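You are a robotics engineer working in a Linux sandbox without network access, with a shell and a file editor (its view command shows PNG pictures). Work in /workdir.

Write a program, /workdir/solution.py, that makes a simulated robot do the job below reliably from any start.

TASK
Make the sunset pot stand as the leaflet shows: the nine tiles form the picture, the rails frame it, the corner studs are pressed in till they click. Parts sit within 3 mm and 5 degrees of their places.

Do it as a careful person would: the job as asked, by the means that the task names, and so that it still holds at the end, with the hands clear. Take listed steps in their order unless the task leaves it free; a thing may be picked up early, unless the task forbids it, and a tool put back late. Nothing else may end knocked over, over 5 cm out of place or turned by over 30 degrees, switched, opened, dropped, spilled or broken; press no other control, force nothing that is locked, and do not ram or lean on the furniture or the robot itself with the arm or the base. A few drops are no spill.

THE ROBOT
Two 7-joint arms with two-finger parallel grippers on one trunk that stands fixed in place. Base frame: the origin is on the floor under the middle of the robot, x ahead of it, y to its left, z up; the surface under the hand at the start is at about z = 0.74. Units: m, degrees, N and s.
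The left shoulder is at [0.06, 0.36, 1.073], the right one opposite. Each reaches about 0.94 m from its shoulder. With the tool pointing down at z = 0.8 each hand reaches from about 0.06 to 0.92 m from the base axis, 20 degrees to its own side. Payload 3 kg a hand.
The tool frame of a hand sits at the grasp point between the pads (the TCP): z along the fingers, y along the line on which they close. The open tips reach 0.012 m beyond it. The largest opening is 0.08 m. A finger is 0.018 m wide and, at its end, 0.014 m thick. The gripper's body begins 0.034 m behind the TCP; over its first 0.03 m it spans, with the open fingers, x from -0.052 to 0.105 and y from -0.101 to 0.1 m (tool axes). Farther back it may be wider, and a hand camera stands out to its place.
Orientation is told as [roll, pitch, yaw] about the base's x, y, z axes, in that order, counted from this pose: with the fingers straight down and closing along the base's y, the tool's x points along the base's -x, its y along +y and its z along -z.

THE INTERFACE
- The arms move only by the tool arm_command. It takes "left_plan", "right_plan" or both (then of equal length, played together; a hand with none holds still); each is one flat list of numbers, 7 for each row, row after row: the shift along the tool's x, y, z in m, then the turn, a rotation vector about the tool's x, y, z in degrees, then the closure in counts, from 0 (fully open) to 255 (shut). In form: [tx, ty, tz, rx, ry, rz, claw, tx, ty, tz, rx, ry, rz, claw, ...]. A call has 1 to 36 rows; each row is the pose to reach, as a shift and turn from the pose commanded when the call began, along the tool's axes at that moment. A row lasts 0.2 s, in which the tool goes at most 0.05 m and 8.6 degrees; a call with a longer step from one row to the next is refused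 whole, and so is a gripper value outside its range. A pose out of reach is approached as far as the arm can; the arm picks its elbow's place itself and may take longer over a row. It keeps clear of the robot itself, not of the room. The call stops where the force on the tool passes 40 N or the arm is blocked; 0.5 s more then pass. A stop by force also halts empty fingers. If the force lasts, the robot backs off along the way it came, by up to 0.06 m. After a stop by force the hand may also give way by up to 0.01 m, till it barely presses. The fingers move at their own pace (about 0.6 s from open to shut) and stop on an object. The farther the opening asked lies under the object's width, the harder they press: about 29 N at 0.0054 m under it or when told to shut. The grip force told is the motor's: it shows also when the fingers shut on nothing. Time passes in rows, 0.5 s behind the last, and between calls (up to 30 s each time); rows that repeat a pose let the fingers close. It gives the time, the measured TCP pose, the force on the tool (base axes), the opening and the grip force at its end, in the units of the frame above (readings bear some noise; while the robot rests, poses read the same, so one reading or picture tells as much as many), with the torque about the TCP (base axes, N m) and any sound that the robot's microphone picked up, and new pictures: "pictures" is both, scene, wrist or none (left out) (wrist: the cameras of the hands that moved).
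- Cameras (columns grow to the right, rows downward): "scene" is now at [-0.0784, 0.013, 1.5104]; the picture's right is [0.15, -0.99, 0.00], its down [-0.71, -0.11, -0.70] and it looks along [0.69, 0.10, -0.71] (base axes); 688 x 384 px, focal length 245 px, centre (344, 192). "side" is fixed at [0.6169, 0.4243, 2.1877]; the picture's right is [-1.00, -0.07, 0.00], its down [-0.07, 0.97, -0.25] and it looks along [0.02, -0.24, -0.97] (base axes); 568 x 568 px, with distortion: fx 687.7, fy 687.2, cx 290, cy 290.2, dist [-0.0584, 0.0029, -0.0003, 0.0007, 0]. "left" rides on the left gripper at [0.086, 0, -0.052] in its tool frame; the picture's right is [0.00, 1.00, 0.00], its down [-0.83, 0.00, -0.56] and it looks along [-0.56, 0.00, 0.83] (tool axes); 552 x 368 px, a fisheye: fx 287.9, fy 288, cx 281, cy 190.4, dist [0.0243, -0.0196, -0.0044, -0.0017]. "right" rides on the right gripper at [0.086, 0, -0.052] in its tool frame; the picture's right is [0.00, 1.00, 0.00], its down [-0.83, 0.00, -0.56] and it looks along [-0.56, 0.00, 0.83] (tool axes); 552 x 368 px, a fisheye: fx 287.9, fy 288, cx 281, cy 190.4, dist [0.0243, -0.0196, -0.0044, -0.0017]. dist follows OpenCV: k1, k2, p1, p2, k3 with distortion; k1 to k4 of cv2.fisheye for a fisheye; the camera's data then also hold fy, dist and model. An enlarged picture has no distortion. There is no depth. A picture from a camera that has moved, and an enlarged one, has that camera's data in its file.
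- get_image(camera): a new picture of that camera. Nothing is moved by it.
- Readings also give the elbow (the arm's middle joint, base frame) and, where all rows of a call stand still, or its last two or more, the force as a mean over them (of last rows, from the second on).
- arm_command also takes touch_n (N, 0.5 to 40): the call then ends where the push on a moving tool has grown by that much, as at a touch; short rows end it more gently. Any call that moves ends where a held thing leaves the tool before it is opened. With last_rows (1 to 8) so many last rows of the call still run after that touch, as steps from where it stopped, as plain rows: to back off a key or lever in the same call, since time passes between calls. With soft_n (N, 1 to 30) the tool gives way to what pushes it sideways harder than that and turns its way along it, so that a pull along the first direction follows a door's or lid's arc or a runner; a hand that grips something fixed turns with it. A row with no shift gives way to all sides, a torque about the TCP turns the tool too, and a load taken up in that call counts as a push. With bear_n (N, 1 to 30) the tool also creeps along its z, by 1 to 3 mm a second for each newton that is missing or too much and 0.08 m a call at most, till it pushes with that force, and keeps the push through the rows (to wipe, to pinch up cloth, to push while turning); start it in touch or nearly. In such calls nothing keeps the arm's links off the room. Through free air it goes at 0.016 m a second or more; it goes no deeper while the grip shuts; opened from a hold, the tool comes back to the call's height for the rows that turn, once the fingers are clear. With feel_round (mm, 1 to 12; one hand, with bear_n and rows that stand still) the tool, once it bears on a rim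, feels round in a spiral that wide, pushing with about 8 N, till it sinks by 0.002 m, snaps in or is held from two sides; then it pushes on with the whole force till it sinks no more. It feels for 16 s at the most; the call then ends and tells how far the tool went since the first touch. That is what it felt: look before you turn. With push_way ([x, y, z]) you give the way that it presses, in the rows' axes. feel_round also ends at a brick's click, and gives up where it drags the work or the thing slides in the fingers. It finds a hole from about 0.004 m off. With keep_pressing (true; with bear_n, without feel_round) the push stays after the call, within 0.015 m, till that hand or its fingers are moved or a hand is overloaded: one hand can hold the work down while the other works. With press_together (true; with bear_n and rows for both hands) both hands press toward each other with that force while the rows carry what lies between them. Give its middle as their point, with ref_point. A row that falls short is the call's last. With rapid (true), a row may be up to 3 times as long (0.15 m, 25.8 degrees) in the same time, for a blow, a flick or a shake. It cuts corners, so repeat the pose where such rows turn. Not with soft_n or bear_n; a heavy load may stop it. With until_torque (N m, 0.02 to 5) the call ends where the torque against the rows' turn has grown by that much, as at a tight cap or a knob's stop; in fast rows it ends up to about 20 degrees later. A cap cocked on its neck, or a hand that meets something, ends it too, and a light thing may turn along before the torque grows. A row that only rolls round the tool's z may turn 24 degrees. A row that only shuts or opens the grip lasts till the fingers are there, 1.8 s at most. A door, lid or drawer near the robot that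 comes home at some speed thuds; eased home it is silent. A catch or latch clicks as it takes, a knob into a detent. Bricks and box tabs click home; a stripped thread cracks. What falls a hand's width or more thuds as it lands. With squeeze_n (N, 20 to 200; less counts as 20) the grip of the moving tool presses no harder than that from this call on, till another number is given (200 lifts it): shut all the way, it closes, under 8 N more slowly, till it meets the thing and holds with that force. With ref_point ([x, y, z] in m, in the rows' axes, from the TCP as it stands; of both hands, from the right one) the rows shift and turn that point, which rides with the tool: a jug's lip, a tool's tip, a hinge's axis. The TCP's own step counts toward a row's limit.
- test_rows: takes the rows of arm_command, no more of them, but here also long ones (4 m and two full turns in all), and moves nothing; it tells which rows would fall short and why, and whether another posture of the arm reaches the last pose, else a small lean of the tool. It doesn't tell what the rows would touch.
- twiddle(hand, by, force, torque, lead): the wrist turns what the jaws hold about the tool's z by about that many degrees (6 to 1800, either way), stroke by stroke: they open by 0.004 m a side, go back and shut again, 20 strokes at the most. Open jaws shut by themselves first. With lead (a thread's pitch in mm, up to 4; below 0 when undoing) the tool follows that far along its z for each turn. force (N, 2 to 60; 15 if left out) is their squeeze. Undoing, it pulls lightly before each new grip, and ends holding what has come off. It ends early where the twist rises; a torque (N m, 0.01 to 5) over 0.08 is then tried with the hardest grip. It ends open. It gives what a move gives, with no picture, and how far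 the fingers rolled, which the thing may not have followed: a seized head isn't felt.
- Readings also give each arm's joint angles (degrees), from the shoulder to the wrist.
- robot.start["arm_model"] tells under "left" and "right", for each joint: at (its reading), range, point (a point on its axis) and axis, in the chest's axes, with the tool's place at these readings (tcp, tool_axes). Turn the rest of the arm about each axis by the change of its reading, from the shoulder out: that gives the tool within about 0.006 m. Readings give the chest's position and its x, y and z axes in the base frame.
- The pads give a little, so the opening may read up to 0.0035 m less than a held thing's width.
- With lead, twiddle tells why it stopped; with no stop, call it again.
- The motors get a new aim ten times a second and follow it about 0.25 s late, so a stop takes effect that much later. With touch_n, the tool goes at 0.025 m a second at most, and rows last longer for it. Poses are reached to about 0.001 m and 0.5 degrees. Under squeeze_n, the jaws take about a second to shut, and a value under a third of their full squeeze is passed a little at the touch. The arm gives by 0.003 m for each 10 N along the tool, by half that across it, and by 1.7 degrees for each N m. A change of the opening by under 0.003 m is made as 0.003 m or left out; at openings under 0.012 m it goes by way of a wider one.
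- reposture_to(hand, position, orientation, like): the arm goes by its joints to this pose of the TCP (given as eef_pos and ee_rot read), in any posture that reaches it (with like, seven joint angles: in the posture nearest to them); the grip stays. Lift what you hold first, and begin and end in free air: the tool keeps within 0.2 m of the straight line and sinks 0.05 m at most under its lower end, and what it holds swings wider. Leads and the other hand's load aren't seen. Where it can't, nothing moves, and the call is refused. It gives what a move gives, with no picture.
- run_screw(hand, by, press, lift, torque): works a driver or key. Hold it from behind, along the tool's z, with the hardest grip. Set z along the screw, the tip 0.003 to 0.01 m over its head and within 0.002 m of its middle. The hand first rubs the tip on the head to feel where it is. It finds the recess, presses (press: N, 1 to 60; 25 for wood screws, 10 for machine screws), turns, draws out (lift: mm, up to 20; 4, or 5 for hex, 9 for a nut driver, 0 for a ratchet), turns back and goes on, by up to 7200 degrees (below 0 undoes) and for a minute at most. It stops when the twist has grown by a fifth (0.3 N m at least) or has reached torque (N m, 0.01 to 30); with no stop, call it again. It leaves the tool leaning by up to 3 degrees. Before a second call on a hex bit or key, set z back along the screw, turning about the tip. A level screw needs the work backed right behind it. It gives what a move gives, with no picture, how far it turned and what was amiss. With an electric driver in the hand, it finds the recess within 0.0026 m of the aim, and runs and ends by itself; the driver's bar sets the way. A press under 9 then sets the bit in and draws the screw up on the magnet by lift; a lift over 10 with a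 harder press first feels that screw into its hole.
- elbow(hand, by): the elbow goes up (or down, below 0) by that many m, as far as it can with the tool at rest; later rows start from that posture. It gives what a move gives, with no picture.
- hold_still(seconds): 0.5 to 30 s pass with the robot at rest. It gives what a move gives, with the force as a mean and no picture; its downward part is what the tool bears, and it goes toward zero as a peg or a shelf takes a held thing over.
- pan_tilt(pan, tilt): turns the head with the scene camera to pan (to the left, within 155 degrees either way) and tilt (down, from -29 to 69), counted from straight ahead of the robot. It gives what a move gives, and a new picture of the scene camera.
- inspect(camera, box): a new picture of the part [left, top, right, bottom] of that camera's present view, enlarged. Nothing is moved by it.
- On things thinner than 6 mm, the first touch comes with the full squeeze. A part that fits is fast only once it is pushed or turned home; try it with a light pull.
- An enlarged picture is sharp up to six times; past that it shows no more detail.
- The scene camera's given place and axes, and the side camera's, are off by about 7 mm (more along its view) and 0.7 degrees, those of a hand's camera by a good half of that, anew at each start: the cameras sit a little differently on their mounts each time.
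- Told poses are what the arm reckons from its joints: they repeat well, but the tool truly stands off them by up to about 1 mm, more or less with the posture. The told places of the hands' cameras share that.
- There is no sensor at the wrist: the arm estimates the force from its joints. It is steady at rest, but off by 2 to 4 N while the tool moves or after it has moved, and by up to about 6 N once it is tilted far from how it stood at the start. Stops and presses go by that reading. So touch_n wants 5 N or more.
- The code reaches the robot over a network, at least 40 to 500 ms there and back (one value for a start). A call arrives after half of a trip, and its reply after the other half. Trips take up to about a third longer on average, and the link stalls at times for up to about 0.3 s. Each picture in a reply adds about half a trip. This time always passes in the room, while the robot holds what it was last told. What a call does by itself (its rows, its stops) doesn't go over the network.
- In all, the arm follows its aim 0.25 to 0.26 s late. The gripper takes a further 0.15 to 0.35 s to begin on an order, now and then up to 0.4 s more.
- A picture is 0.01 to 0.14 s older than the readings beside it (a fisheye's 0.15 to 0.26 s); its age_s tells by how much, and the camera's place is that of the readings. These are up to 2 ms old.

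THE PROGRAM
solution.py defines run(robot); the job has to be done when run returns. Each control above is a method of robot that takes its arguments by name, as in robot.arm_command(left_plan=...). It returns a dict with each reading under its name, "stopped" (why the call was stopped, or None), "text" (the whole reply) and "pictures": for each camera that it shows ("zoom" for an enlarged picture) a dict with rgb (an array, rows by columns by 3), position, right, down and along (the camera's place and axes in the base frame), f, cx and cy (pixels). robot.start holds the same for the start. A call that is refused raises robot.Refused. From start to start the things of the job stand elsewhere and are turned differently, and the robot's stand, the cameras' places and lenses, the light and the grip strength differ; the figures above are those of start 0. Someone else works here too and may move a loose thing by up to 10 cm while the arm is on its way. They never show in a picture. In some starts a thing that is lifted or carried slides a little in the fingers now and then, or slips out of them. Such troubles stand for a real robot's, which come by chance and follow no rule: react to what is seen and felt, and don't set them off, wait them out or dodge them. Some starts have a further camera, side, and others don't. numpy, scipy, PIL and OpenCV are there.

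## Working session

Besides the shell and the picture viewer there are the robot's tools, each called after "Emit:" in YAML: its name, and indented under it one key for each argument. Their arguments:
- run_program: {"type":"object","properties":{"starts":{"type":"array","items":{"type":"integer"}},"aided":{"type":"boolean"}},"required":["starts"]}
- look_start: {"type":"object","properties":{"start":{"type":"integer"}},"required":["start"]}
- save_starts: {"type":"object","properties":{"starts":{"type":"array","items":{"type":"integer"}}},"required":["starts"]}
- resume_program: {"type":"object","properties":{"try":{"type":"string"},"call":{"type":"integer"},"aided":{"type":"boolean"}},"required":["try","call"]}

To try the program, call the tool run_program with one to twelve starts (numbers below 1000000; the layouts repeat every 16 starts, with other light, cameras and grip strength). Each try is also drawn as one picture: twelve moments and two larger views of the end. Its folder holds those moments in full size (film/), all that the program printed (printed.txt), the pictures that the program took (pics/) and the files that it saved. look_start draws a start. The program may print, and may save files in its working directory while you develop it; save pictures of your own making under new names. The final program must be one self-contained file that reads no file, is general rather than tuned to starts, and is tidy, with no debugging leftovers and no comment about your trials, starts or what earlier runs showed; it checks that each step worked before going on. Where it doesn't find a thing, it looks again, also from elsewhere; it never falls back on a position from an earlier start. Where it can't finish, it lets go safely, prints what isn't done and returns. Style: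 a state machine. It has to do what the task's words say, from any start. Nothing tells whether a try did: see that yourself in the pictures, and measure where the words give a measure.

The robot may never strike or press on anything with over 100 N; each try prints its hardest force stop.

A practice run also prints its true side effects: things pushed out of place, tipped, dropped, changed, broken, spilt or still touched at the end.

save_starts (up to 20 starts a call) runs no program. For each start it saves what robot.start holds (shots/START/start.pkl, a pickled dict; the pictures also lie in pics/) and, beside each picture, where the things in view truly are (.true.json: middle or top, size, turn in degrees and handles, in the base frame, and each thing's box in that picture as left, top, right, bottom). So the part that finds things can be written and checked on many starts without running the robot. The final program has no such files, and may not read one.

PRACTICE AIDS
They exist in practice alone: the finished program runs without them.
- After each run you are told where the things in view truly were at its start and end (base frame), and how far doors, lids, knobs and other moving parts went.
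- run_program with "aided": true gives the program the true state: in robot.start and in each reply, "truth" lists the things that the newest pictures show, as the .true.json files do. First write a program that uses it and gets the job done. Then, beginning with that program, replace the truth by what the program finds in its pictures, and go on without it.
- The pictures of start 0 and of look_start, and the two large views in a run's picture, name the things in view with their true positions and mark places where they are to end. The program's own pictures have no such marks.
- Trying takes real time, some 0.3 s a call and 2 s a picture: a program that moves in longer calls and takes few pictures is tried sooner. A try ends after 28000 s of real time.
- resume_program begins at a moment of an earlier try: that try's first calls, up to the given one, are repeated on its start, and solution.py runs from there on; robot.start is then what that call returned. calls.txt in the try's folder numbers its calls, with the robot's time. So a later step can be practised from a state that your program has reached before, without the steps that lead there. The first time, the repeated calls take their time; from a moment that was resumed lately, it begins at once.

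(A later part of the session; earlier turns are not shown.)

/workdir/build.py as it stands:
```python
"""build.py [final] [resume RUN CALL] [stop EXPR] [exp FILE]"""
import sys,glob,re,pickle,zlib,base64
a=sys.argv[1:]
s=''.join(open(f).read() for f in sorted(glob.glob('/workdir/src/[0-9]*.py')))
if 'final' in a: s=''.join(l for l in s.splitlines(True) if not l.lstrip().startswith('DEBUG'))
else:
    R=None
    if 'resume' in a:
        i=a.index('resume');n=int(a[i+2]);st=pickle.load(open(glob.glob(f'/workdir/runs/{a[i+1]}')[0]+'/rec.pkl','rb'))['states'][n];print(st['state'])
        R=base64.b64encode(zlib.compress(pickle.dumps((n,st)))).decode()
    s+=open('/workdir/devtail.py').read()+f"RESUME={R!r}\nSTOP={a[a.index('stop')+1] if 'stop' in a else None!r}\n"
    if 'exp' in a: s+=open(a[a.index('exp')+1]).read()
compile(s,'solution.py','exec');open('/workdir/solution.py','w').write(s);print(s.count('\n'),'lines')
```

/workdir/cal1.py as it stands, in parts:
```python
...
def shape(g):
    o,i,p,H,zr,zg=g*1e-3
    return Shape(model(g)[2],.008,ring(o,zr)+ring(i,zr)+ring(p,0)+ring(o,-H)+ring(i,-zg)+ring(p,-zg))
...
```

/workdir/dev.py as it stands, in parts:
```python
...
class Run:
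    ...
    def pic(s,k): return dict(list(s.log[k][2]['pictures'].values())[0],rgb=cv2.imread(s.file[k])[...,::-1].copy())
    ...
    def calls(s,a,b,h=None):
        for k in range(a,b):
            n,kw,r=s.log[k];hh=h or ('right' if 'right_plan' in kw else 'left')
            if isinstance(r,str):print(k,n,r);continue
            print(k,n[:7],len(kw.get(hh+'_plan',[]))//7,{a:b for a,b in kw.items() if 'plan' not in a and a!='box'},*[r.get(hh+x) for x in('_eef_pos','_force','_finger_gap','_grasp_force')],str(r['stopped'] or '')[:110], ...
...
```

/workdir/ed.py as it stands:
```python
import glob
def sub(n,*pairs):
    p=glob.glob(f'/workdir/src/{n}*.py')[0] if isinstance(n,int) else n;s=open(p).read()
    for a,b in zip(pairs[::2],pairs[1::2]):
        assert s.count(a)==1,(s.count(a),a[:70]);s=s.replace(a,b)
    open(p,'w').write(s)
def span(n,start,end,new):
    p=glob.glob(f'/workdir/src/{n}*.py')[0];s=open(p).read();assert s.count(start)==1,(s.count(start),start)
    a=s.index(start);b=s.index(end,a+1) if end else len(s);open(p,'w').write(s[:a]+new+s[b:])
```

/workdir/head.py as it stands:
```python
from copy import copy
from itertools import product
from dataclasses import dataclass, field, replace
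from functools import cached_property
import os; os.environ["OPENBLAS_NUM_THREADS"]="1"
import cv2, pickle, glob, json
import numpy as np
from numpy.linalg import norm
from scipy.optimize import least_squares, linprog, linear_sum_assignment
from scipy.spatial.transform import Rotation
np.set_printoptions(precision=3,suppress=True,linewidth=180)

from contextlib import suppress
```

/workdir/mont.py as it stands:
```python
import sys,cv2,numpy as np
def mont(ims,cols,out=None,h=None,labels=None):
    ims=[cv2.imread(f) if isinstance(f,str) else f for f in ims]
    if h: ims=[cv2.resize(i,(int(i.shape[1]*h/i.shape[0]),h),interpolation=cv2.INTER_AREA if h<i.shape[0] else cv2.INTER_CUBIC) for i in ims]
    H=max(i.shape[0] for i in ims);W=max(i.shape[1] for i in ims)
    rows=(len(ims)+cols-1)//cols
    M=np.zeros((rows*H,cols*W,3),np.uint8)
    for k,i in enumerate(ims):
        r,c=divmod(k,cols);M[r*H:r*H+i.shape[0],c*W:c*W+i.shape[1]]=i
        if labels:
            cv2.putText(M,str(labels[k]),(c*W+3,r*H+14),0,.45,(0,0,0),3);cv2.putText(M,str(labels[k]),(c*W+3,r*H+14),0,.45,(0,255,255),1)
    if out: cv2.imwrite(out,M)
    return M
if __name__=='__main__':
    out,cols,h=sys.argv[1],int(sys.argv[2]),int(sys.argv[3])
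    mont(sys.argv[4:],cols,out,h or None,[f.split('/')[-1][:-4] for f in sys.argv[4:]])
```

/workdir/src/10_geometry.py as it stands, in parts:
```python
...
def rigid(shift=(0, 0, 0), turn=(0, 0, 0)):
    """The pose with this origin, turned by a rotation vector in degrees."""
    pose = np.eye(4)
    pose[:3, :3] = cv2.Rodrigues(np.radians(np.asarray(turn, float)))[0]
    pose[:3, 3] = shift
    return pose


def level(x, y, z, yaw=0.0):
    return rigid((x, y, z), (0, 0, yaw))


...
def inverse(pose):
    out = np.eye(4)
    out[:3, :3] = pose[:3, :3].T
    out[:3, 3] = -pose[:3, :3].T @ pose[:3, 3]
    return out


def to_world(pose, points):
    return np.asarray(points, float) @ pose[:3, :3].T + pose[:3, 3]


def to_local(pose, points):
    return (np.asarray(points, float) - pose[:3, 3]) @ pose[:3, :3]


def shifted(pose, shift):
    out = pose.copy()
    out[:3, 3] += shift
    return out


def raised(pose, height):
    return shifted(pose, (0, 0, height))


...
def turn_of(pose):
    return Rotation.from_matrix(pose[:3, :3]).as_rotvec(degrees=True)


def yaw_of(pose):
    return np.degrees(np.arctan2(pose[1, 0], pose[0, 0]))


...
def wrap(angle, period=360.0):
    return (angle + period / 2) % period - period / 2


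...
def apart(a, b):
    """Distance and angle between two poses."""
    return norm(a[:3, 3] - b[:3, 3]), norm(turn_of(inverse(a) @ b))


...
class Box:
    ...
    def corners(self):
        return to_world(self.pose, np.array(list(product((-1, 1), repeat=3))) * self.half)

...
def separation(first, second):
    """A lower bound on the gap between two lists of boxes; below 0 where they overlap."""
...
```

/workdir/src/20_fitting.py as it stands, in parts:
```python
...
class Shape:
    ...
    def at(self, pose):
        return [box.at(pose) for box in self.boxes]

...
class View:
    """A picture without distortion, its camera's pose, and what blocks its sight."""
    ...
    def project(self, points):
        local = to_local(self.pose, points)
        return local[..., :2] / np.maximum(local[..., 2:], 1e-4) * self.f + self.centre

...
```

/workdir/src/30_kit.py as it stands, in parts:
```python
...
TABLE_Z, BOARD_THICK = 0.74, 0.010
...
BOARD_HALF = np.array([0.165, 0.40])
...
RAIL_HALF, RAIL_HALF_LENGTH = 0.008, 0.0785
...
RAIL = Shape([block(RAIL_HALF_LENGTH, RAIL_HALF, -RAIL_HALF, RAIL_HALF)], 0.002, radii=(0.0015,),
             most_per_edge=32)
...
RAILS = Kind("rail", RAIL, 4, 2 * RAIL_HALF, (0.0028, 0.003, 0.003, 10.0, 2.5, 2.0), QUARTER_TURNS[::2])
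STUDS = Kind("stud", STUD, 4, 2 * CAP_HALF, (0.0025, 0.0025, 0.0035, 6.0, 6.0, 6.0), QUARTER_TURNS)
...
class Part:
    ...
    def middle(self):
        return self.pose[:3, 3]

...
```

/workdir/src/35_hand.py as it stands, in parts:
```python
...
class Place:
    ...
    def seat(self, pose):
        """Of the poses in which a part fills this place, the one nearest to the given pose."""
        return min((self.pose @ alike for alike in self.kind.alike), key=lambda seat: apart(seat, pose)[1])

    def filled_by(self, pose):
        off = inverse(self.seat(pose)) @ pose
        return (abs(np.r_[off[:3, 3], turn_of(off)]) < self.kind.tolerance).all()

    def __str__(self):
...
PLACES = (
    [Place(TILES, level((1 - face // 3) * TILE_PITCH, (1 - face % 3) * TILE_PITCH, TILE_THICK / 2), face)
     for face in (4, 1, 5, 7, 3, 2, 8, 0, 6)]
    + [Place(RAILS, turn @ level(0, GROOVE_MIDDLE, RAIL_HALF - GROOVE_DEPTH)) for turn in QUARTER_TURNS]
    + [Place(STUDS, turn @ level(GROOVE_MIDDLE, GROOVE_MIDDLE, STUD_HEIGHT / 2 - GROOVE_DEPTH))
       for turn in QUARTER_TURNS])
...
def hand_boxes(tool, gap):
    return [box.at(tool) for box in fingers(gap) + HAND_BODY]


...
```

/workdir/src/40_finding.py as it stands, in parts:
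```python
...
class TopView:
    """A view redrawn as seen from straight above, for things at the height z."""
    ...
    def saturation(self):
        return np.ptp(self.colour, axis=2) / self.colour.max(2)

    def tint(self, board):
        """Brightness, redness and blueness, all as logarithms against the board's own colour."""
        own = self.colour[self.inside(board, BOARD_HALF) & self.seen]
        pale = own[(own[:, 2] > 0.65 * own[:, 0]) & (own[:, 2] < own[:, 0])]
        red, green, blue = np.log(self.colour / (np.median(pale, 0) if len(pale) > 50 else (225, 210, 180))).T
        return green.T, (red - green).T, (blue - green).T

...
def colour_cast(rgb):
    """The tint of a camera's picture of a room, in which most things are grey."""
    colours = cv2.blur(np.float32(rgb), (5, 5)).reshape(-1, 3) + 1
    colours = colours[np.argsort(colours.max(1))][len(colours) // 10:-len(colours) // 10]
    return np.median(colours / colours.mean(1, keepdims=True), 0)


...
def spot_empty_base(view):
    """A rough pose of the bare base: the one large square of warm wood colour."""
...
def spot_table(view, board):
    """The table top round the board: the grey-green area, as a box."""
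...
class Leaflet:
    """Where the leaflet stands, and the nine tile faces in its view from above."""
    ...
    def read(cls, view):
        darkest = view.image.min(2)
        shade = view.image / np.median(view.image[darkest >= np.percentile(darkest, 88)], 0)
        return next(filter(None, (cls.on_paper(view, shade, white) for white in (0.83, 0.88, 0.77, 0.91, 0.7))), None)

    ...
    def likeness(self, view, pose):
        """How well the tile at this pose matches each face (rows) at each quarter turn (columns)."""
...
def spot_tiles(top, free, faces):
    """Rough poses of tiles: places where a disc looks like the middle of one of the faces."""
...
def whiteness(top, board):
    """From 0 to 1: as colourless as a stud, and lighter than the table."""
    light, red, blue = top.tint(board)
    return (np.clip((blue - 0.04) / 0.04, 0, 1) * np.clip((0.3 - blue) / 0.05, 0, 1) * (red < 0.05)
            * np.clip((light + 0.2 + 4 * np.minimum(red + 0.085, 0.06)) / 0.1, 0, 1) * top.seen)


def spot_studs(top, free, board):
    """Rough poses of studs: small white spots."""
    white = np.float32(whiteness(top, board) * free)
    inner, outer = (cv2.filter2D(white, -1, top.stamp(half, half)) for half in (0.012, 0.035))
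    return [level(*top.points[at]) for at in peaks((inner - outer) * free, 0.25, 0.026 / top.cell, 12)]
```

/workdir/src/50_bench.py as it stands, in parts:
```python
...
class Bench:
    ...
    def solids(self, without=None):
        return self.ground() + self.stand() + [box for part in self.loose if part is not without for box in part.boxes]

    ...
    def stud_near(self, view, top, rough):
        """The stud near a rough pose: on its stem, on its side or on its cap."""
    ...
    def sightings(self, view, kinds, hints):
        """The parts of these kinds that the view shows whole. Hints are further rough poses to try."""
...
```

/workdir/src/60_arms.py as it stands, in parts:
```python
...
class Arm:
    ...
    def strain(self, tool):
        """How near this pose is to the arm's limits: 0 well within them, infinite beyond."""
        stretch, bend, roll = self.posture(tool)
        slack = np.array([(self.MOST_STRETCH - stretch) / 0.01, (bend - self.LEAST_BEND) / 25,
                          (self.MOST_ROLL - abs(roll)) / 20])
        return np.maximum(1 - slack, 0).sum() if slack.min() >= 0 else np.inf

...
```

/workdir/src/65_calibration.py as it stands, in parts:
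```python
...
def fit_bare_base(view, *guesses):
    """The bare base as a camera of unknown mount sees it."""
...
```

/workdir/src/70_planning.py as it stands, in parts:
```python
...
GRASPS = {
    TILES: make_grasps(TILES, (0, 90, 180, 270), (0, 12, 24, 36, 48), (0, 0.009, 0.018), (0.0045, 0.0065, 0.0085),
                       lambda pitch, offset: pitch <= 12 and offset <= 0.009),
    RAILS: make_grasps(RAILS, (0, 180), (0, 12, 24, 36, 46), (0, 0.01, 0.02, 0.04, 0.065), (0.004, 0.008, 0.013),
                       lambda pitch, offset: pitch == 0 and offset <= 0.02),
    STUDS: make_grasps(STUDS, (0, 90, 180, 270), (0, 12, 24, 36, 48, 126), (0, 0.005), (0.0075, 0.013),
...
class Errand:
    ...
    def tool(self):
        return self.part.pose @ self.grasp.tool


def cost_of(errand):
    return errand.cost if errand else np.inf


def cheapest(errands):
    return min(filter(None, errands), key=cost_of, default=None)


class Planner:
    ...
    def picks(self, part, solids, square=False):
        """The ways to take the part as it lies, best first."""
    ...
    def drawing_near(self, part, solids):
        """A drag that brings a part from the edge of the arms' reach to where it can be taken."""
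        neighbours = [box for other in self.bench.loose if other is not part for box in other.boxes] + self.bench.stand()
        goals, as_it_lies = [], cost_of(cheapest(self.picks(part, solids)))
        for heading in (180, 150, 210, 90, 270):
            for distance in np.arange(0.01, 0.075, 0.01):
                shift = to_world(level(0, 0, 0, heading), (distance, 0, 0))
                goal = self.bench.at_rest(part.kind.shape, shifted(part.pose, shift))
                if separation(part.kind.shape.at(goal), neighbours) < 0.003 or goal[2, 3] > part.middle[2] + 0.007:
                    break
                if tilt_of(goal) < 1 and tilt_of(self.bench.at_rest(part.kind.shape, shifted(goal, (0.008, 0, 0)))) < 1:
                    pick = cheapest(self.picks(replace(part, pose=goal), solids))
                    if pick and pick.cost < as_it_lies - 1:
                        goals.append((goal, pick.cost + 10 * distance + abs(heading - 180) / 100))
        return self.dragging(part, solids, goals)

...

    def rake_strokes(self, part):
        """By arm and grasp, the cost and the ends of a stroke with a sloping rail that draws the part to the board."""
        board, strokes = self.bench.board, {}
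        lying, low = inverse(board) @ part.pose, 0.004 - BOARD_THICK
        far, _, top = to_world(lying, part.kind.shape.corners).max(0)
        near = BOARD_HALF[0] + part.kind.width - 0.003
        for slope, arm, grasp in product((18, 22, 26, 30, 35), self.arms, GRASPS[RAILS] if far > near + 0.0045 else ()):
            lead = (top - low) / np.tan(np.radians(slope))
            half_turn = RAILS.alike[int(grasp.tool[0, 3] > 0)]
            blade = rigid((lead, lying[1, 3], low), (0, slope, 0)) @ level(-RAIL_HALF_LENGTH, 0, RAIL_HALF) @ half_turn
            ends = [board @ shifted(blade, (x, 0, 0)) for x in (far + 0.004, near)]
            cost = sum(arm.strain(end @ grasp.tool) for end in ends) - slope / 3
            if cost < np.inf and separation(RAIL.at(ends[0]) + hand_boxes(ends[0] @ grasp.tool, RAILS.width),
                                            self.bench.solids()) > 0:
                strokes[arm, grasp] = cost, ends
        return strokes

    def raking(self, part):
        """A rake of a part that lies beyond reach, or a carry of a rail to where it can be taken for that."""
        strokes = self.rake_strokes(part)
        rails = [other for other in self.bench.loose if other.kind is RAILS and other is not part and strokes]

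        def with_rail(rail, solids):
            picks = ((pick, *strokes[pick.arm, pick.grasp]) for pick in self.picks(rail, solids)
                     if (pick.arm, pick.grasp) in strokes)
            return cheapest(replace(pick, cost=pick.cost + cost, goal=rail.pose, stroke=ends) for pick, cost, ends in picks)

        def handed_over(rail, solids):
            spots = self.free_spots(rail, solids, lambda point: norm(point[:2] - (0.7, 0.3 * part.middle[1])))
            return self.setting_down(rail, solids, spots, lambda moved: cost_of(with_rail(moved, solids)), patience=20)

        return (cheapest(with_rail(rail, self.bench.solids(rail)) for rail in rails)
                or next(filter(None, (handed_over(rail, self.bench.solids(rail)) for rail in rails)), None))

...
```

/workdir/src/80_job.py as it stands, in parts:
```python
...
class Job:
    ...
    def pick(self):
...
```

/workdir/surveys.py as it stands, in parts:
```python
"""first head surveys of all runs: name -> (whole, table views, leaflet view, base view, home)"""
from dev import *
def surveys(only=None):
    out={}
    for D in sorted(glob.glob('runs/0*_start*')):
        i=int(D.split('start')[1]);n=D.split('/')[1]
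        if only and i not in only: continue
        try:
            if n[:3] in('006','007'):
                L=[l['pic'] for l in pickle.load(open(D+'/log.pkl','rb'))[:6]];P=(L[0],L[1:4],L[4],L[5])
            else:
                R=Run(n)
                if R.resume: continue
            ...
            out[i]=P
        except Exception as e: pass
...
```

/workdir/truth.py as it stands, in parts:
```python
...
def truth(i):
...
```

View /workdir/runs/021_start143/film.png

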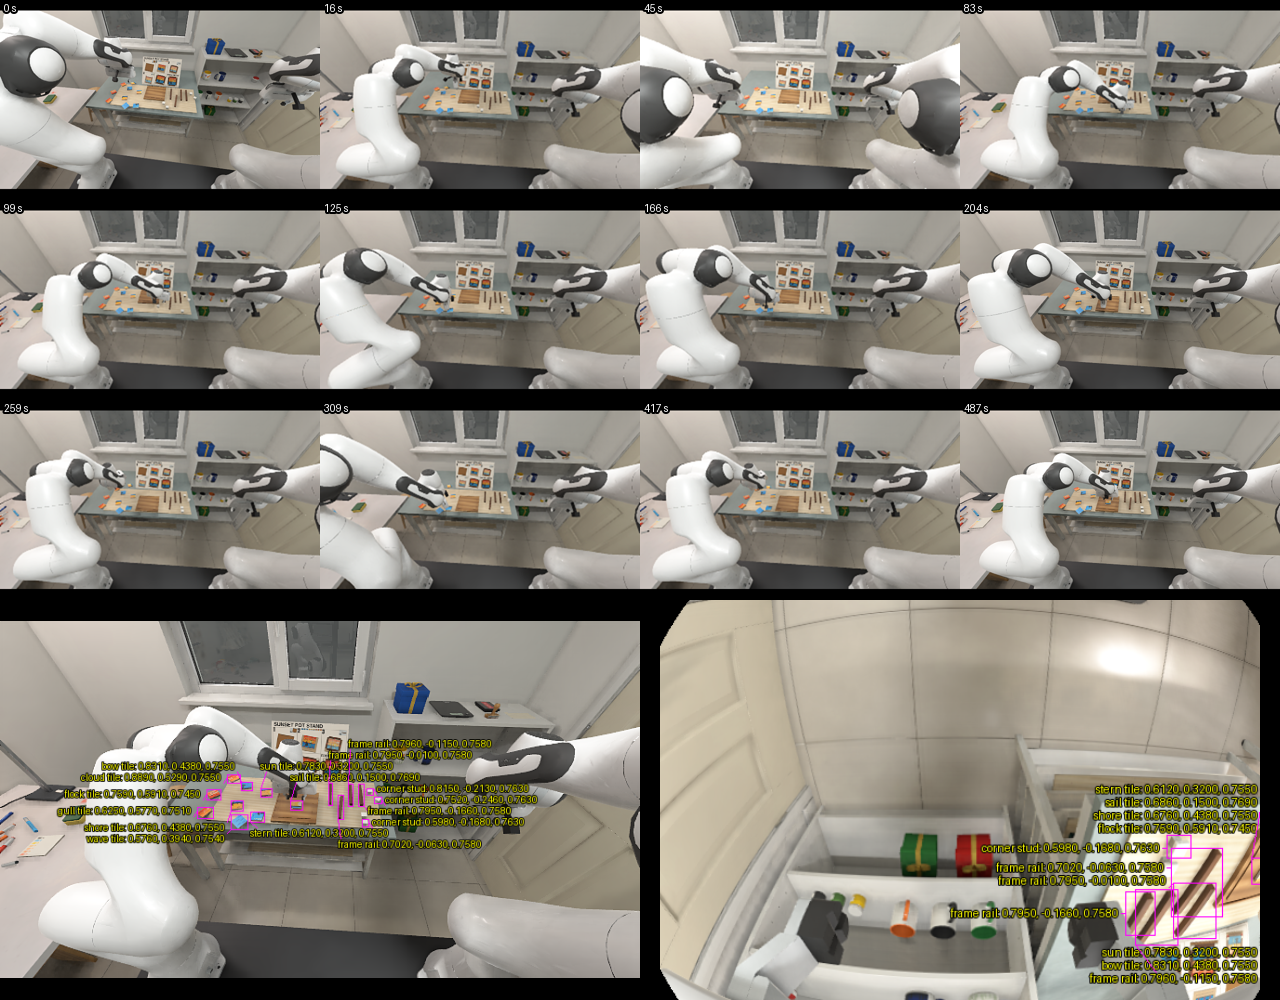

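```bash
cd /workdir && python3 - <<'E'
from dev import *
r=Run('021_start143')
for n,s in sorted(r.states.items()):
    for k,p,f in s['loose']:
        if f==4 and n in(123,148,173,176): print(n,(p[:3,3]*1000).round(1),round(wrap(yaw_of(p),90),1))
r.calls(130-102,136-102,'left');r.calls(156-102,162-102,'left')
print(r.states[148]['board'][:3,3])
ims=[]
for k in (122,146,171,175):
    if k-102 in r.file: ims.append(r.pic(k-102)['rgb'][...,::-1].copy())
mont(ims,2,'/workdir/v/m.png',h=300)
E
```

```text
123 [988.2 404.6 744.7] 25.5
148 [968.  407.1 744.7] 18.7
173 [946.  410.1 744.7] 10.3
176 [945.5 409.5 745. ] 8.8
28 arm_com 19 {} [0.9176, 0.4042, 0.8632] [-0.6, -2.0, 1.8] 0.0156 17.6  
29 inspect 0 {'camera': 'left'} None None None None  
30 arm_com 20 {'touch_n': 7} [0.884, 0.4043, 0.8254] [3.5, -3.1, 1.3] 0.0156 17.9  
31 arm_com 11 {'touch_n': 7} [0.8476, 0.4048, 0.824] [1.8, -1.7, 1.7] 0.0156 18.0  
32 arm_com 4 {} [0.8479, 0.4047, 0.8544] [-0.7, -0.4, -0.6] 0.0156 18.0  
33 arm_com 17 {} [0.7278, -0.1143, 0.7976] [0.4, -2.2, 1.5] 0.0156 18.0  
54 arm_com 18 {} [0.9006, 0.4066, 0.871] [0.5, -2.2, 2.5] 0.0156 19.7  
55 inspect 0 {'camera': 'left'} None None None None  
56 arm_com 20 {'touch_n': 7} [0.8678, 0.4079, 0.8325] [1.6, -0.5, 0.3] 0.0156 19.1  
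57 arm_com 5 {'touch_n': 7} [0.8536, 0.407, 0.8319] [2.7, -1.7, 1.5] 0.0156 19.1  
58 arm_com 4 {} [0.8528, 0.4071, 0.8609] [1.3, -3.0, 0.1] 0.0156 18.9  
59 arm_com 17 {} [0.7295, -0.1146, 0.7966] [-0.7, -1.5, 1.9] 0.0156 19.3  
[0.745 0.15  0.75 ]
```

View /workdir/v/m.png

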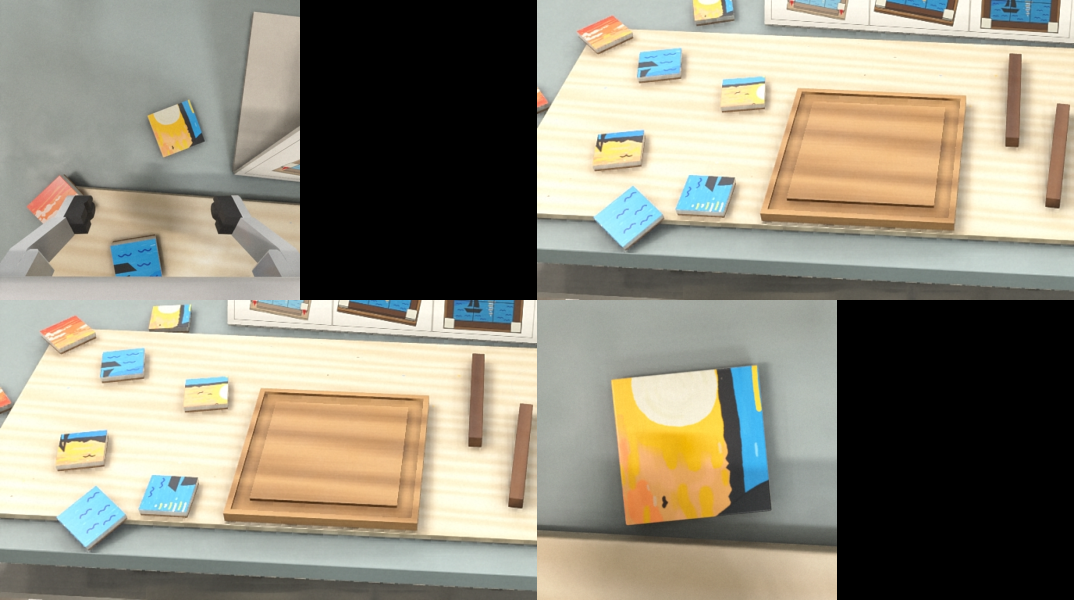

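```bash
cd /workdir && python3 - <<'E'
from ed import *
span(70,'    def rake_strokes(self, part):','    def raking(self','''    def rake_strokes(self, part):
        """By arm and grasp, the cost and the ends of a stroke with a sloping rail that draws the part to the board."""
        table, strokes = raised(self.bench.board, -BOARD_THICK), {}
        lying = inverse(table) @ part.pose
        far, _, top = to_world(lying, part.kind.shape.corners).max(0)
        near = BOARD_HALF[0] + part.kind.width
        for slope, arm, grasp in product((18, 22, 26, 30, 35), self.arms, GRASPS[RAILS] if far > near + 0.0015 else ()):
            lead = (top - 0.004) / np.tan(np.radians(slope))
            half_turn = RAILS.alike[int(grasp.tool[0, 3] > 0)]
            blade = rigid((lead, lying[1, 3], 0.0002), (0, slope, 0)) @ level(-RAIL_HALF_LENGTH, 0, RAIL_HALF) @ half_turn
            first, last = (table @ shifted(blade, (x, 0, 0)) for x in (far + 0.005, near - 0.003))
            cost = arm.strain(first @ grasp.tool) + arm.strain(last @ grasp.tool) - slope / 3
            boxes = RAIL.at(first) + hand_boxes(first @ grasp.tool, RAILS.width)
            if cost < np.inf and separation(boxes, self.bench.solids(part)) > 0:
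                strokes[arm, grasp] = cost, (first, last)
        return strokes

''')
E
python3 build.py resume 020_start143 102 stop "sum(' recover' in l for l in open('out.txt'))>5 or n=='pick' and j.errand.part.kind is TILES"
```

```text
choose
2321 lines
```

Emit:
resume_program:
  try: "020_start143"
  call: 102

```text
start 143: the program ran to its end; ended at 439 s after 83 calls; force stops 0; side effects: none; picture: runs/022_start143/film.png
truly, at the start (base frame, m): gull tile middle [0.625, 0.577, 0.751], turned -31.0 degrees; cloud tile middle [0.889, 0.529, 0.755], turned -42.0 degrees; flock tile middle [0.759, 0.591, 0.745], turned 132.0 degrees; shore tile middle [0.676, 0.438, 0.755], turned 103.0 degrees; sail tile middle [0.932, 0.428, 0.751], turned 40.0 degrees; sun tile middle [0.783, 0.32, 0.755], turned 101.0 degrees; bow tile middle [0.831, 0.438, 0.755], turned 104.0 degrees; stern tile middle [0.587, 0.3, 0.755], turned -169.0 degrees; wave tile middle [0.577, 0.394, 0.754], turned -40.0 degrees; frame rail middle [0.795, -0.01, 0.758], turned 0.0 degrees; frame rail middle [0.702, -0.063, 0.758], turned -5.0 degrees; frame rail middle [0.795, -0.114, 0.758], turned 0.0 degrees; frame rail middle [0.795, -0.166, 0.758], turned 0.0 degrees; corner stud middle [0.597, 0.014, 0.763], turned 92.0 degrees; corner stud middle [0.815, -0.213, 0.763], turned 2.0 degrees; corner stud middle [0.752, -0.246, 0.763], turned -123.0 degrees
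truly, at the end (base frame, m): gull tile middle [0.625, 0.577, 0.751], turned -31.0 degrees; cloud tile middle [0.889, 0.529, 0.755], turned -42.0 degrees; flock tile middle [0.759, 0.591, 0.745], turned 132.0 degrees; shore tile middle [0.676, 0.438, 0.755], turned 103.0 degrees; sail tile middle [0.936, 0.387, 0.745], turned 0.0 degrees; sun tile middle [0.783, 0.32, 0.755], turned 101.0 degrees; bow tile middle [0.831, 0.438, 0.755], turned 104.0 degrees; stern tile middle [0.612, 0.32, 0.755], turned 180.0 degrees; wave tile middle [0.576, 0.394, 0.754], turned -40.0 degrees; frame rail middle [0.795, -0.01, 0.758], turned 0.0 degrees; frame rail middle [0.702, -0.063, 0.758], turned -5.0 degrees; frame rail middle [0.797, -0.116, 0.758], turned -1.0 degrees; frame rail middle [0.795, -0.166, 0.758], turned 0.0 degrees; corner stud middle [0.598, -0.168, 0.763], turned 90.0 degrees; corner stud middle [0.815, -0.213, 0.763], turned 2.0 degrees; corner stud middle [0.752, -0.246, 0.763], turned -123.0 degrees
In the step drag: the fingertips did not meet the tile.
```

```bash
cd /workdir && cut -c1-170 runs/022_start143/out.txt | grep  "sight\|load\|>>>\|!"
```

```text
[105] t=204 real=2 sight drag left tile 4 at [932.36 428.19 750.95] tilt 10 lean 32 depth 0 open 0.000 cost 3.8 -> [897.72 448.19 754.71]
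>>> In the step drag: the fingertips did not meet the tile.
[119] t=231 real=43 sight drag left tile 4 at [931.84 427.75 751.35] tilt 10 lean 32 depth 0 open 0.000 cost 4.5 -> [901.84 427.75 754.71]
[123] t=262 real=63 sight carry left rail None at [ 795.13 -114.34  757.71] tilt 0 lean 46 depth 0.013 open 0.024 cost -0.9 -> [ 795.13 -114.34  757.71]
    look_at_load #4 d [-0.36 -0.31 -0.34] r [ 0.18 -0.09 -0.25] s 0.98 w 1.00 m 0.87 n 62
    look_at_load #5 d [-0.18 -0.03  0.09] r [ 0.04  0.04 -0.04] s 1.00 w 1.00 m 0.85 n 62
    look_at_load #6 d [-0.94 -0.16 -0.67] r [-0.16  3.51  0.14] s 1.00 w 1.00 m 0.77 n 57
[148] t=314 real=141 sight carry left rail None at [ 796.73 -116.31  757.71] tilt 0 lean 36 depth 0.013 open 0.030 cost -3.2 -> [ 796.73 -116.31  757.71]
    look_at_load #9 d [-0.05 -0.11 -0.5 ] r [ 0.02 -0.17 -0.06] s 1.00 w 1.00 m 0.89 n 50
    look_at_load #10 d [-0.84  0.06  0.71] r [-0.02 -0.39  0.04] s 0.96 w 0.95 m 0.85 n 48
    look_at_load #11 d [ 1.7   0.1  -1.85] r [-0.03  1.7   0.08] s 1.00 w 1.00 m 0.89 n 48
[173] t=387 real=229 sight drag left tile 4 at [936.37 416.21 744.71] tilt 0 lean 32 depth 0 open 0.000 cost 6.1 -> [936.37 386.21 744.71]
    ! 179 stopped in row 10 (left hand): the force on the tool changed by as much as was asked; the  None
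[183] t=434 real=263 sight carry left tile 4 at [936.28 386.55 745.  ] tilt 1 lean 35 depth 0.0085 open 0.066 cost 3.3 -> [688.18 319.6  754.71]
```

```bash
cd /workdir && python3 - <<'E'
from ed import *
sub(70,'''                    pick = cheapest(self.picks(replace(part, pose=goal), solids))
                    if pick and pick.cost < as_it_lies - 1:
                        goals.append((goal, pick.cost + 10 * distance + abs(heading - 180) / 100))
''','''                    cost = cost_of(cheapest(self.picks(replace(part, pose=goal), solids))) + ((heading - 180) / 55) ** 2
                    if cost < as_it_lies - 1:
                        goals.append((goal, cost + 10 * distance))
''')
sub(35,'''        return (abs(np.r_[off[:3, 3], turn_of(off)]) < self.kind.tolerance).all()
''','''        shares = abs(np.r_[off[:3, 3], turn_of(off)]) / self.kind.tolerance
        return max(*shares, norm(shares[:2])) < 1
''')
E
cat > fin.py <<'E'
from dev import *
import sys
for D in sorted(glob.glob('runs/'+sys.argv[1])):
    r=Run(D[5:]);s=r.states[max(r.states)]
    if len(s['built'])<17: print(D,'not built');continue
    e={k:apart(PLACES[k].seat(t[1]),t[1]) for k,t in s['built'].items()}
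    print(D[5:],'tiles',[round(e[k][0]*1e3,1).item() for k in range(9)],'rails',[round(e[k][0]*1e3,1).item() for k in range(9,13)],'studs',[round(e[k][0]*1e3,1).item() for k in range(13,17)],'base',((s['base']-s['home'])[:2,3]*1e3).round(1))
E
python3 fin.py '016*'; python3 fin.py '020*'; sed -n 1,14p runs/020_start130/out.txt | cut -c1-150
```

```text
016_start34 tiles [0.3, 0.2, 0.4, 0.6, 0.5, 0.8, 1.0, 0.4, 0.4] rails [1.1, 1.3, 0.6, 0.1] studs [0.1, 0.1, 0.2, 0.6] base [ 0.7 -0.8]
016_start36 tiles [0.7, 0.7, 0.4, 0.9, 0.9, 0.1, 0.5, 0.6, 0.6] rails [0.4, 2.7, 1.0, 0.2] studs [0.2, 0.2, 0.4, 0.3] base [-0.9  0.4]
016_start38 tiles [0.1, 0.1, 0.6, 0.6, 0.5, 0.3, 1.0, 0.3, 0.4] rails [2.7, 0.9, 1.6, 0.4] studs [0.3, 0.3, 0.2, 0.4] base [-0.3  0.5]
016_start40 tiles [0.2, 0.1, 0.1, 0.6, 0.7, 0.1, 0.2, 0.6, 0.5] rails [0.3, 0.6, 0.7, 1.0] studs [0.2, 0.2, 0.2, 0.2] base [-0.3  0.6]
016_start42 tiles [0.3, 0.6, 0.2, 0.2, 0.2, 0.6, 0.5, 0.3, 0.2] rails [0.1, 1.0, 0.3, 0.4] studs [0.1, 0.2, 0.2, 0.5] base [-0.7 -0.6]
016_start44 tiles [0.5, 0.1, 0.2, 0.1, 0.3, 0.3, 0.3, 0.4, 0.8] rails [0.2, 1.6, 1.6, 0.4] studs [0.2, 0.2, 0.3, 0.3] base [-0.1 -1.2]
016_start45 tiles [0.7, 1.0, 0.2, 0.8, 0.5, 0.5, 0.2, 0.2, 0.2] rails [0.3, 1.3, 0.9, 0.5] studs [0.0, 0.2, 0.2, 0.3] base [-0.7  0.9]
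016_start46 tiles [0.1, 0.4, 0.5, 0.1, 0.7, 0.3, 0.3, 0.8, 1.0] rails [0.4, 1.5, 0.1, 0.4] studs [0.2, 0.1, 0.3, 0.5] base [0.6 0. ]
016_start47 tiles [0.1, 0.5, 0.3, 0.5, 0.5, 0.3, 0.3, 0.4, 0.3] rails [0.1, 1.4, 0.7, 0.7] studs [0.1, 0.3, 0.5, 0.3] base [-0.7 -0. ]
020_start111 tiles [0.5, 0.4, 1.3, 0.4, 0.8, 1.4, 1.0, 1.1, 0.2] rails [0.4, 1.2, 0.5, 0.9] studs [0.6, 0.2, 0.4, 0.6] base [0.2 0.6]
020_start130 tiles [0.3, 0.5, 1.0, 1.4, 0.7, 0.7, 2.0, 0.3, 0.9] rails [1.2, 1.2, 0.1, 0.1] studs [0.1, 0.2, 0.5, 0.4] base [ 0.  -0.4]
020_start138 tiles [0.4, 1.2, 0.6, 0.8, 0.6, 0.1, 0.9, 1.0, 0.4] rails [0.3, 1.0, 0.2, 0.3] studs [0.4, 0.3, 0.3, 0.7] base [0.1 0.4]
runs/020_start143 not built
020_start150 tiles [0.6, 0.9, 1.0, 0.5, 0.8, 1.1, 1.0, 0.9, 0.6] rails [0.2, 1.5, 0.7, 0.2] studs [0.2, 0.1, 0.1, 0.4] base [-0.2  1.1]
020_start51 tiles [0.6, 0.9, 0.3, 0.6, 1.0, 0.3, 0.2, 0.5, 0.7] rails [0.3, 1.5, 0.3, 0.1] studs [0.3, 0.2, 0.3, 0.5] base [0.2 0.3]
[3] t=0 real=2 prepare 
[7] t=7 real=8 calibrate 
    calibrated left 0.9457 [-0.12 -0.21 -0.61] -0.1097 [ 0.03  2.37 -0.41  0.38  0.12  0.2 ] [ 0.04 -0.01 -0.1 ] 0.1618
    calibrated right 0.962 [ 0.09  0.25 -0.25] 0.2675 [ 0.2   2.79  2.54 -0.29  0.67  0.02] [-0.09  0.05 -0.16] 0.253
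    home [790.77 -49.49 763.39] [790.03 -49.87 763.74]
    head 0.0048 0.8618
[28] t=44 real=38 read_leaflet 
    board [744.4  -49.68 749.57] [745.28 -49.94 749.57] -0.0106 0.7694
[32] t=44 real=95 search 
[34] t=69 real=109 choose 
[34] t=69 real=110 sight carry left stud None at [589.47  14.65 762.32] tilt 0 lean 0 depth 0.013 open 0.040 cost 0.1 -> [ 599.25 -204.38  762.32]
    part #0 d [ 0.44  0.42 -0.37] r [-0.43  0.46  0.76] s 0.86 w 0.75 m 0.63 n 86
[36] t=74 real=113 pick 
    look_at_load #1 d [-0.36 -0.    0.04] r [ 0.01  0.01 -0.01] s 0.93 w 0.88 m 0.76 n 60Traceback (most recent call last):
  File "/workdir/fin.py", line 4, in <module>
    r=Run(D[5:]);s=r.states[max(r.states)]
                            ~~~^^^^^^^^^^
ValueError: max() iterable argument is empty
```

```bash
cd /workdir && python3 surveys.py && (python3 tfind.py 130 138 111 > v/a.txt & python3 tfind.py 143 150 > v/b.txt; wait; cat v/a.txt v/b.txt)
```

```text
[0, 1, 2, 20, 21, 22, 23, 24, 25, 27, 28, 29, 30, 31, 33, 34, 35, 36, 38, 40, 42, 44, 45, 46, 47, 51, 111, 130, 138, 143, 150]
111 [9, 4, 4] [1.47, 0.74, 0.93] [-0.22 -0.46] 0.62 1.1mm 19s [0.91]
130 [9, 4, 2] [1.56, 0.73, 0.82] [-0.23 -0.47] 0.64 1.0mm 15s ['corner stud[0.616, -0.142] e153 y25 t0', 'corner stud[0.589, 0.015] e309 y-43 t0', 0.87]
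138 [9, 4, 4] [1.65, 0.74, 1.04] [-0.22 -0.46] 0.62 1.2mm 15s [0.93]
143 [9, 4, 3] [1.51, 0.66, 0.89] [-0.22 -0.46] 0.62 1.0mm 20s ['corner stud[0.815, -0.213] e71 y-33 t0', 0.83]
150 [8, 4, 4] [1.52, 0.66, 0.82] [-0.22 -0.46] 0.62 1.3mm 22s ['flock tile[0.636, 0.059] e124 y-141 t0', 0.9]
```

```bash
cd /workdir && cat > tf3.py <<'E'
from dev import *
S=pickle.load(open('v/surveys.pkl','rb'))
def setup(i):
    L=S[i];cast=colour_cast(L[0]['rgb'])
    v=View(L[3],cast=cast);b=fit_bare_base(v,spot_empty_base(View(L[0],cast=cast)))
    B=level(.79,round(b[1,3]/.05)*.05,.764)
    X=inverse(v.told)@B@inverse(b)@v.told
    V=[View(l,X,cast) for l in L[1]];w=View(L[0],X,cast)
    bo=shifted(B,(-.045,0,-.014))
    return Bench(spot_table(w,bo),bo,Leaflet.read(View(L[2],X,cast)),B),V
E
python3 - <<'E'
from tf3 import *
ims=[]
for i,P in ((130,(.616,-.142,.763)),(143,(.815,-.213,.763)),(150,(.636,.059,.755))):
    be,V=setup(i);v=min(V,key=lambda v:norm(v.project(np.array(P))-v.size/2))
    top=TopView(v,.76,(P[0]-.08,P[0]+.08),(P[1]-.08,P[1]+.08),.002)
    big=TopView(v,.76,(.48,1.05),(-.55,.8),.002)
    k=np.unravel_index(norm(big.points-P,axis=2).argmin(),big.seen.shape)
    print(i,[np.round(t[k[0]-3:k[0]+4,k[1]-3:k[1]+4].mean(),3) for t in big.tint(be.board)],big.colour[k], big.saturation[k[0]-5:k[0]+5,k[1]-5:k[1]+5].mean())
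    ims+=[np.uint8(np.clip(v.image,0,255))[...,::-1].copy(),cv2.cvtColor(np.uint8(whiteness(big,be.board)[::-1,::-1]*255),cv2.COLOR_GRAY2BGR)]
    if i==150:
        R=spot_tiles(big,big.seen,be.leaflet.faces);print([(r[:2,3]*1000).round() for r in R])
        t=level(*P,-141+90);print(be.leaflet.likeness(v,t).round(2).T,[t for t in truth(150%16) if 'flock' in t['name']])
    else:
        print([(r[:2,3]*1000).round() for r in spot_studs(big,big.seen,be.board)],be.stud_near(v,big,level(*P)))
mont(ims,2,'/workdir/v/m.png',h=260)
E
```

```text
130 [np.float32(-0.021), np.float32(-0.027), np.float32(0.003)] [258.41  245.907 207.618] 0.12008486
[array([ 928., -198.]), array([ 936., -106.]), array([ 932., -146.])] None
143 [np.float32(-0.203), np.float32(-0.037), np.float32(0.073)] [201.054 196.78  186.363] 0.07250855
[array([660.,  52.]), array([ 836., -218.]), array([ 766., -250.]), array([606.,  16.]), array([966., -80.]), array([1000., -520.]), array([ 726., -444.]), array([920., -78.]), array([946., 196.]), array([926., 108.]), array([918., -18.]), array([928., 134.])] Part(kind=Kind(name='stud', shape=<dev.Shape object at 0x7fa9db698510>, count=4, width=0.026, tolerance=(0.0025, 0.0025, 0.0035, 6.0, 6.0, 6.0), alike=[array([[1., 0., 0., 0.],
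       [0., 1., 0., 0.],
       [0., 0., 1., 0.],
       [0., 0., 0., 1.]]), array([[ 0., -1.,  0.,  0.],
       [ 1.,  0.,  0.,  0.],
       [ 0.,  0.,  1.,  0.],
       [ 0.,  0.,  0.,  1.]]), array([[-1., -0.,  0.,  0.],
       [ 0., -1.,  0.,  0.],
       [ 0.,  0.,  1.,  0.],
       [ 0.,  0.,  0.,  1.]]), array([[-0.,  1.,  0.,  0.],
       [-1., -0.,  0.,  0.],
       [ 0.,  0.,  1.,  0.],
       [ 0.,  0.,  0.,  1.]])]), pose=array([[ 0.001, -1.   ,  0.   ,  0.815],
       [ 1.   ,  0.001,  0.   , -0.213],
       [ 0.   ,  0.   ,  1.   ,  0.763],
       [ 0.   ,  0.   ,  0.   ,  1.   ]]), face=None, quality=np.float64(0.9105417218823217))
150 [np.float32(-0.093), np.float32(0.084), np.float32(0.022)] [218.021 231.059 226.889] 0.16891344
[array([700., 332.]), array([610., 198.]), array([850., 192.]), array([886., 400.]), array([618., 378.]), array([792., 396.]), array([634., -64.]), array([784.,  92.]), array([792.,  18.]), array([726., -12.]), array([824.,  -8.]), array([846.,  52.])]
[[ 0.42  0.08  0.3   0.06  0.14  0.06 -0.31  0.1  -0.28]
 [ 0.42  0.4   0.52  0.08  0.01  0.15 -0.02 -0.34 -0.26]
 [ 0.04  0.25  0.08  0.13 -0.04  0.07 -0.   -0.4  -0.1 ]
 [ 0.14  0.03 -0.    0.12  0.22  0.04 -0.39 -0.24 -0.26]] [{'name': 'flock tile', 'centre': [0.636, 0.059, 0.755], 'size': [0.052, 0.052, 0.01], 'yaw': -70.0, 'tilt': 0, 'foot_top_z': [0.75, 0.76], 'box': [221, 304, 257, 340]}]
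```

View /workdir/v/m.png

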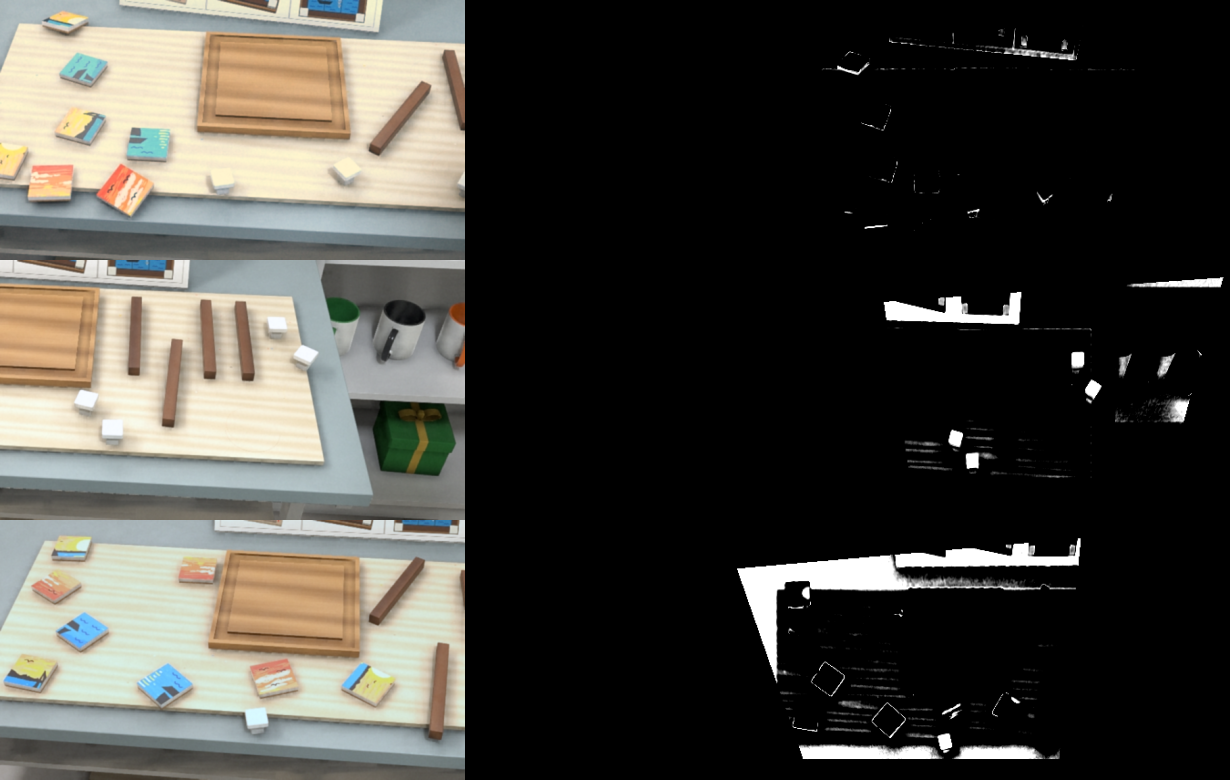

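```bash
cd /workdir && python3 - <<'E'
from tf3 import *
be,V=setup(143)
for v in V: print([((p.middle[:2]*1000).round().tolist(),round(float(p.quality),2)) for p in be.sightings(v,[STUDS],())])
print(to_local(be.board,be.table.corners()).min(0),be.leaflet.wall.corners().min(0),be.leaflet.wall.corners().max(0))
be,V=setup(150);v=V[1];big=TopView(v,.76,(.48,1.05),(-.55,.8),.002);k=np.unravel_index(norm(big.points-(.636,.059,.76),axis=2).argmin(),big.seen.shape)
print(cv2.blur(big.saturation,(10,10))[k],cv2.blur(big.saturation,(19,19))[k])
out=[]
for D in sorted(glob.glob('shots/*'),key=lambda d:int(d[6:])):
    i=int(D[6:]);st=pickle.load(open(D+'/start.pkl','rb'));o=[]
    for cam in ('scene',):
        p=st['pictures'][cam];v=View(p);by=[.05,.15,-.05,.05,.1,-.05,.05,.1,.05,.05,0,0,.05,.1,0,.15][i%16]
        top=TopView(v,.75,(.59,.9),(by-.38,by+.38),.004);c=top.colour[top.seen];c=c[c.min(1)>np.percentile(c.min(1),50)]
        m=np.median(c,0)
        if m.max()>238: out.append((i,m.round().astype(int).tolist()))
print(len(glob.glob('shots/*')),out)
E
```

```text
[]
[([645.0, 50.0], 0.89), ([597.0, 14.0], 1.01)]
[([646.0, 50.0], 0.89), ([753.0, -246.0], 0.95), ([598.0, 14.0], 0.99)]
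[-0.221 -0.458 -0.05 ] [ 0.93  -0.097  0.689] [1.164 0.333 1.012]
0.16891344 0.2406869
96 []
```

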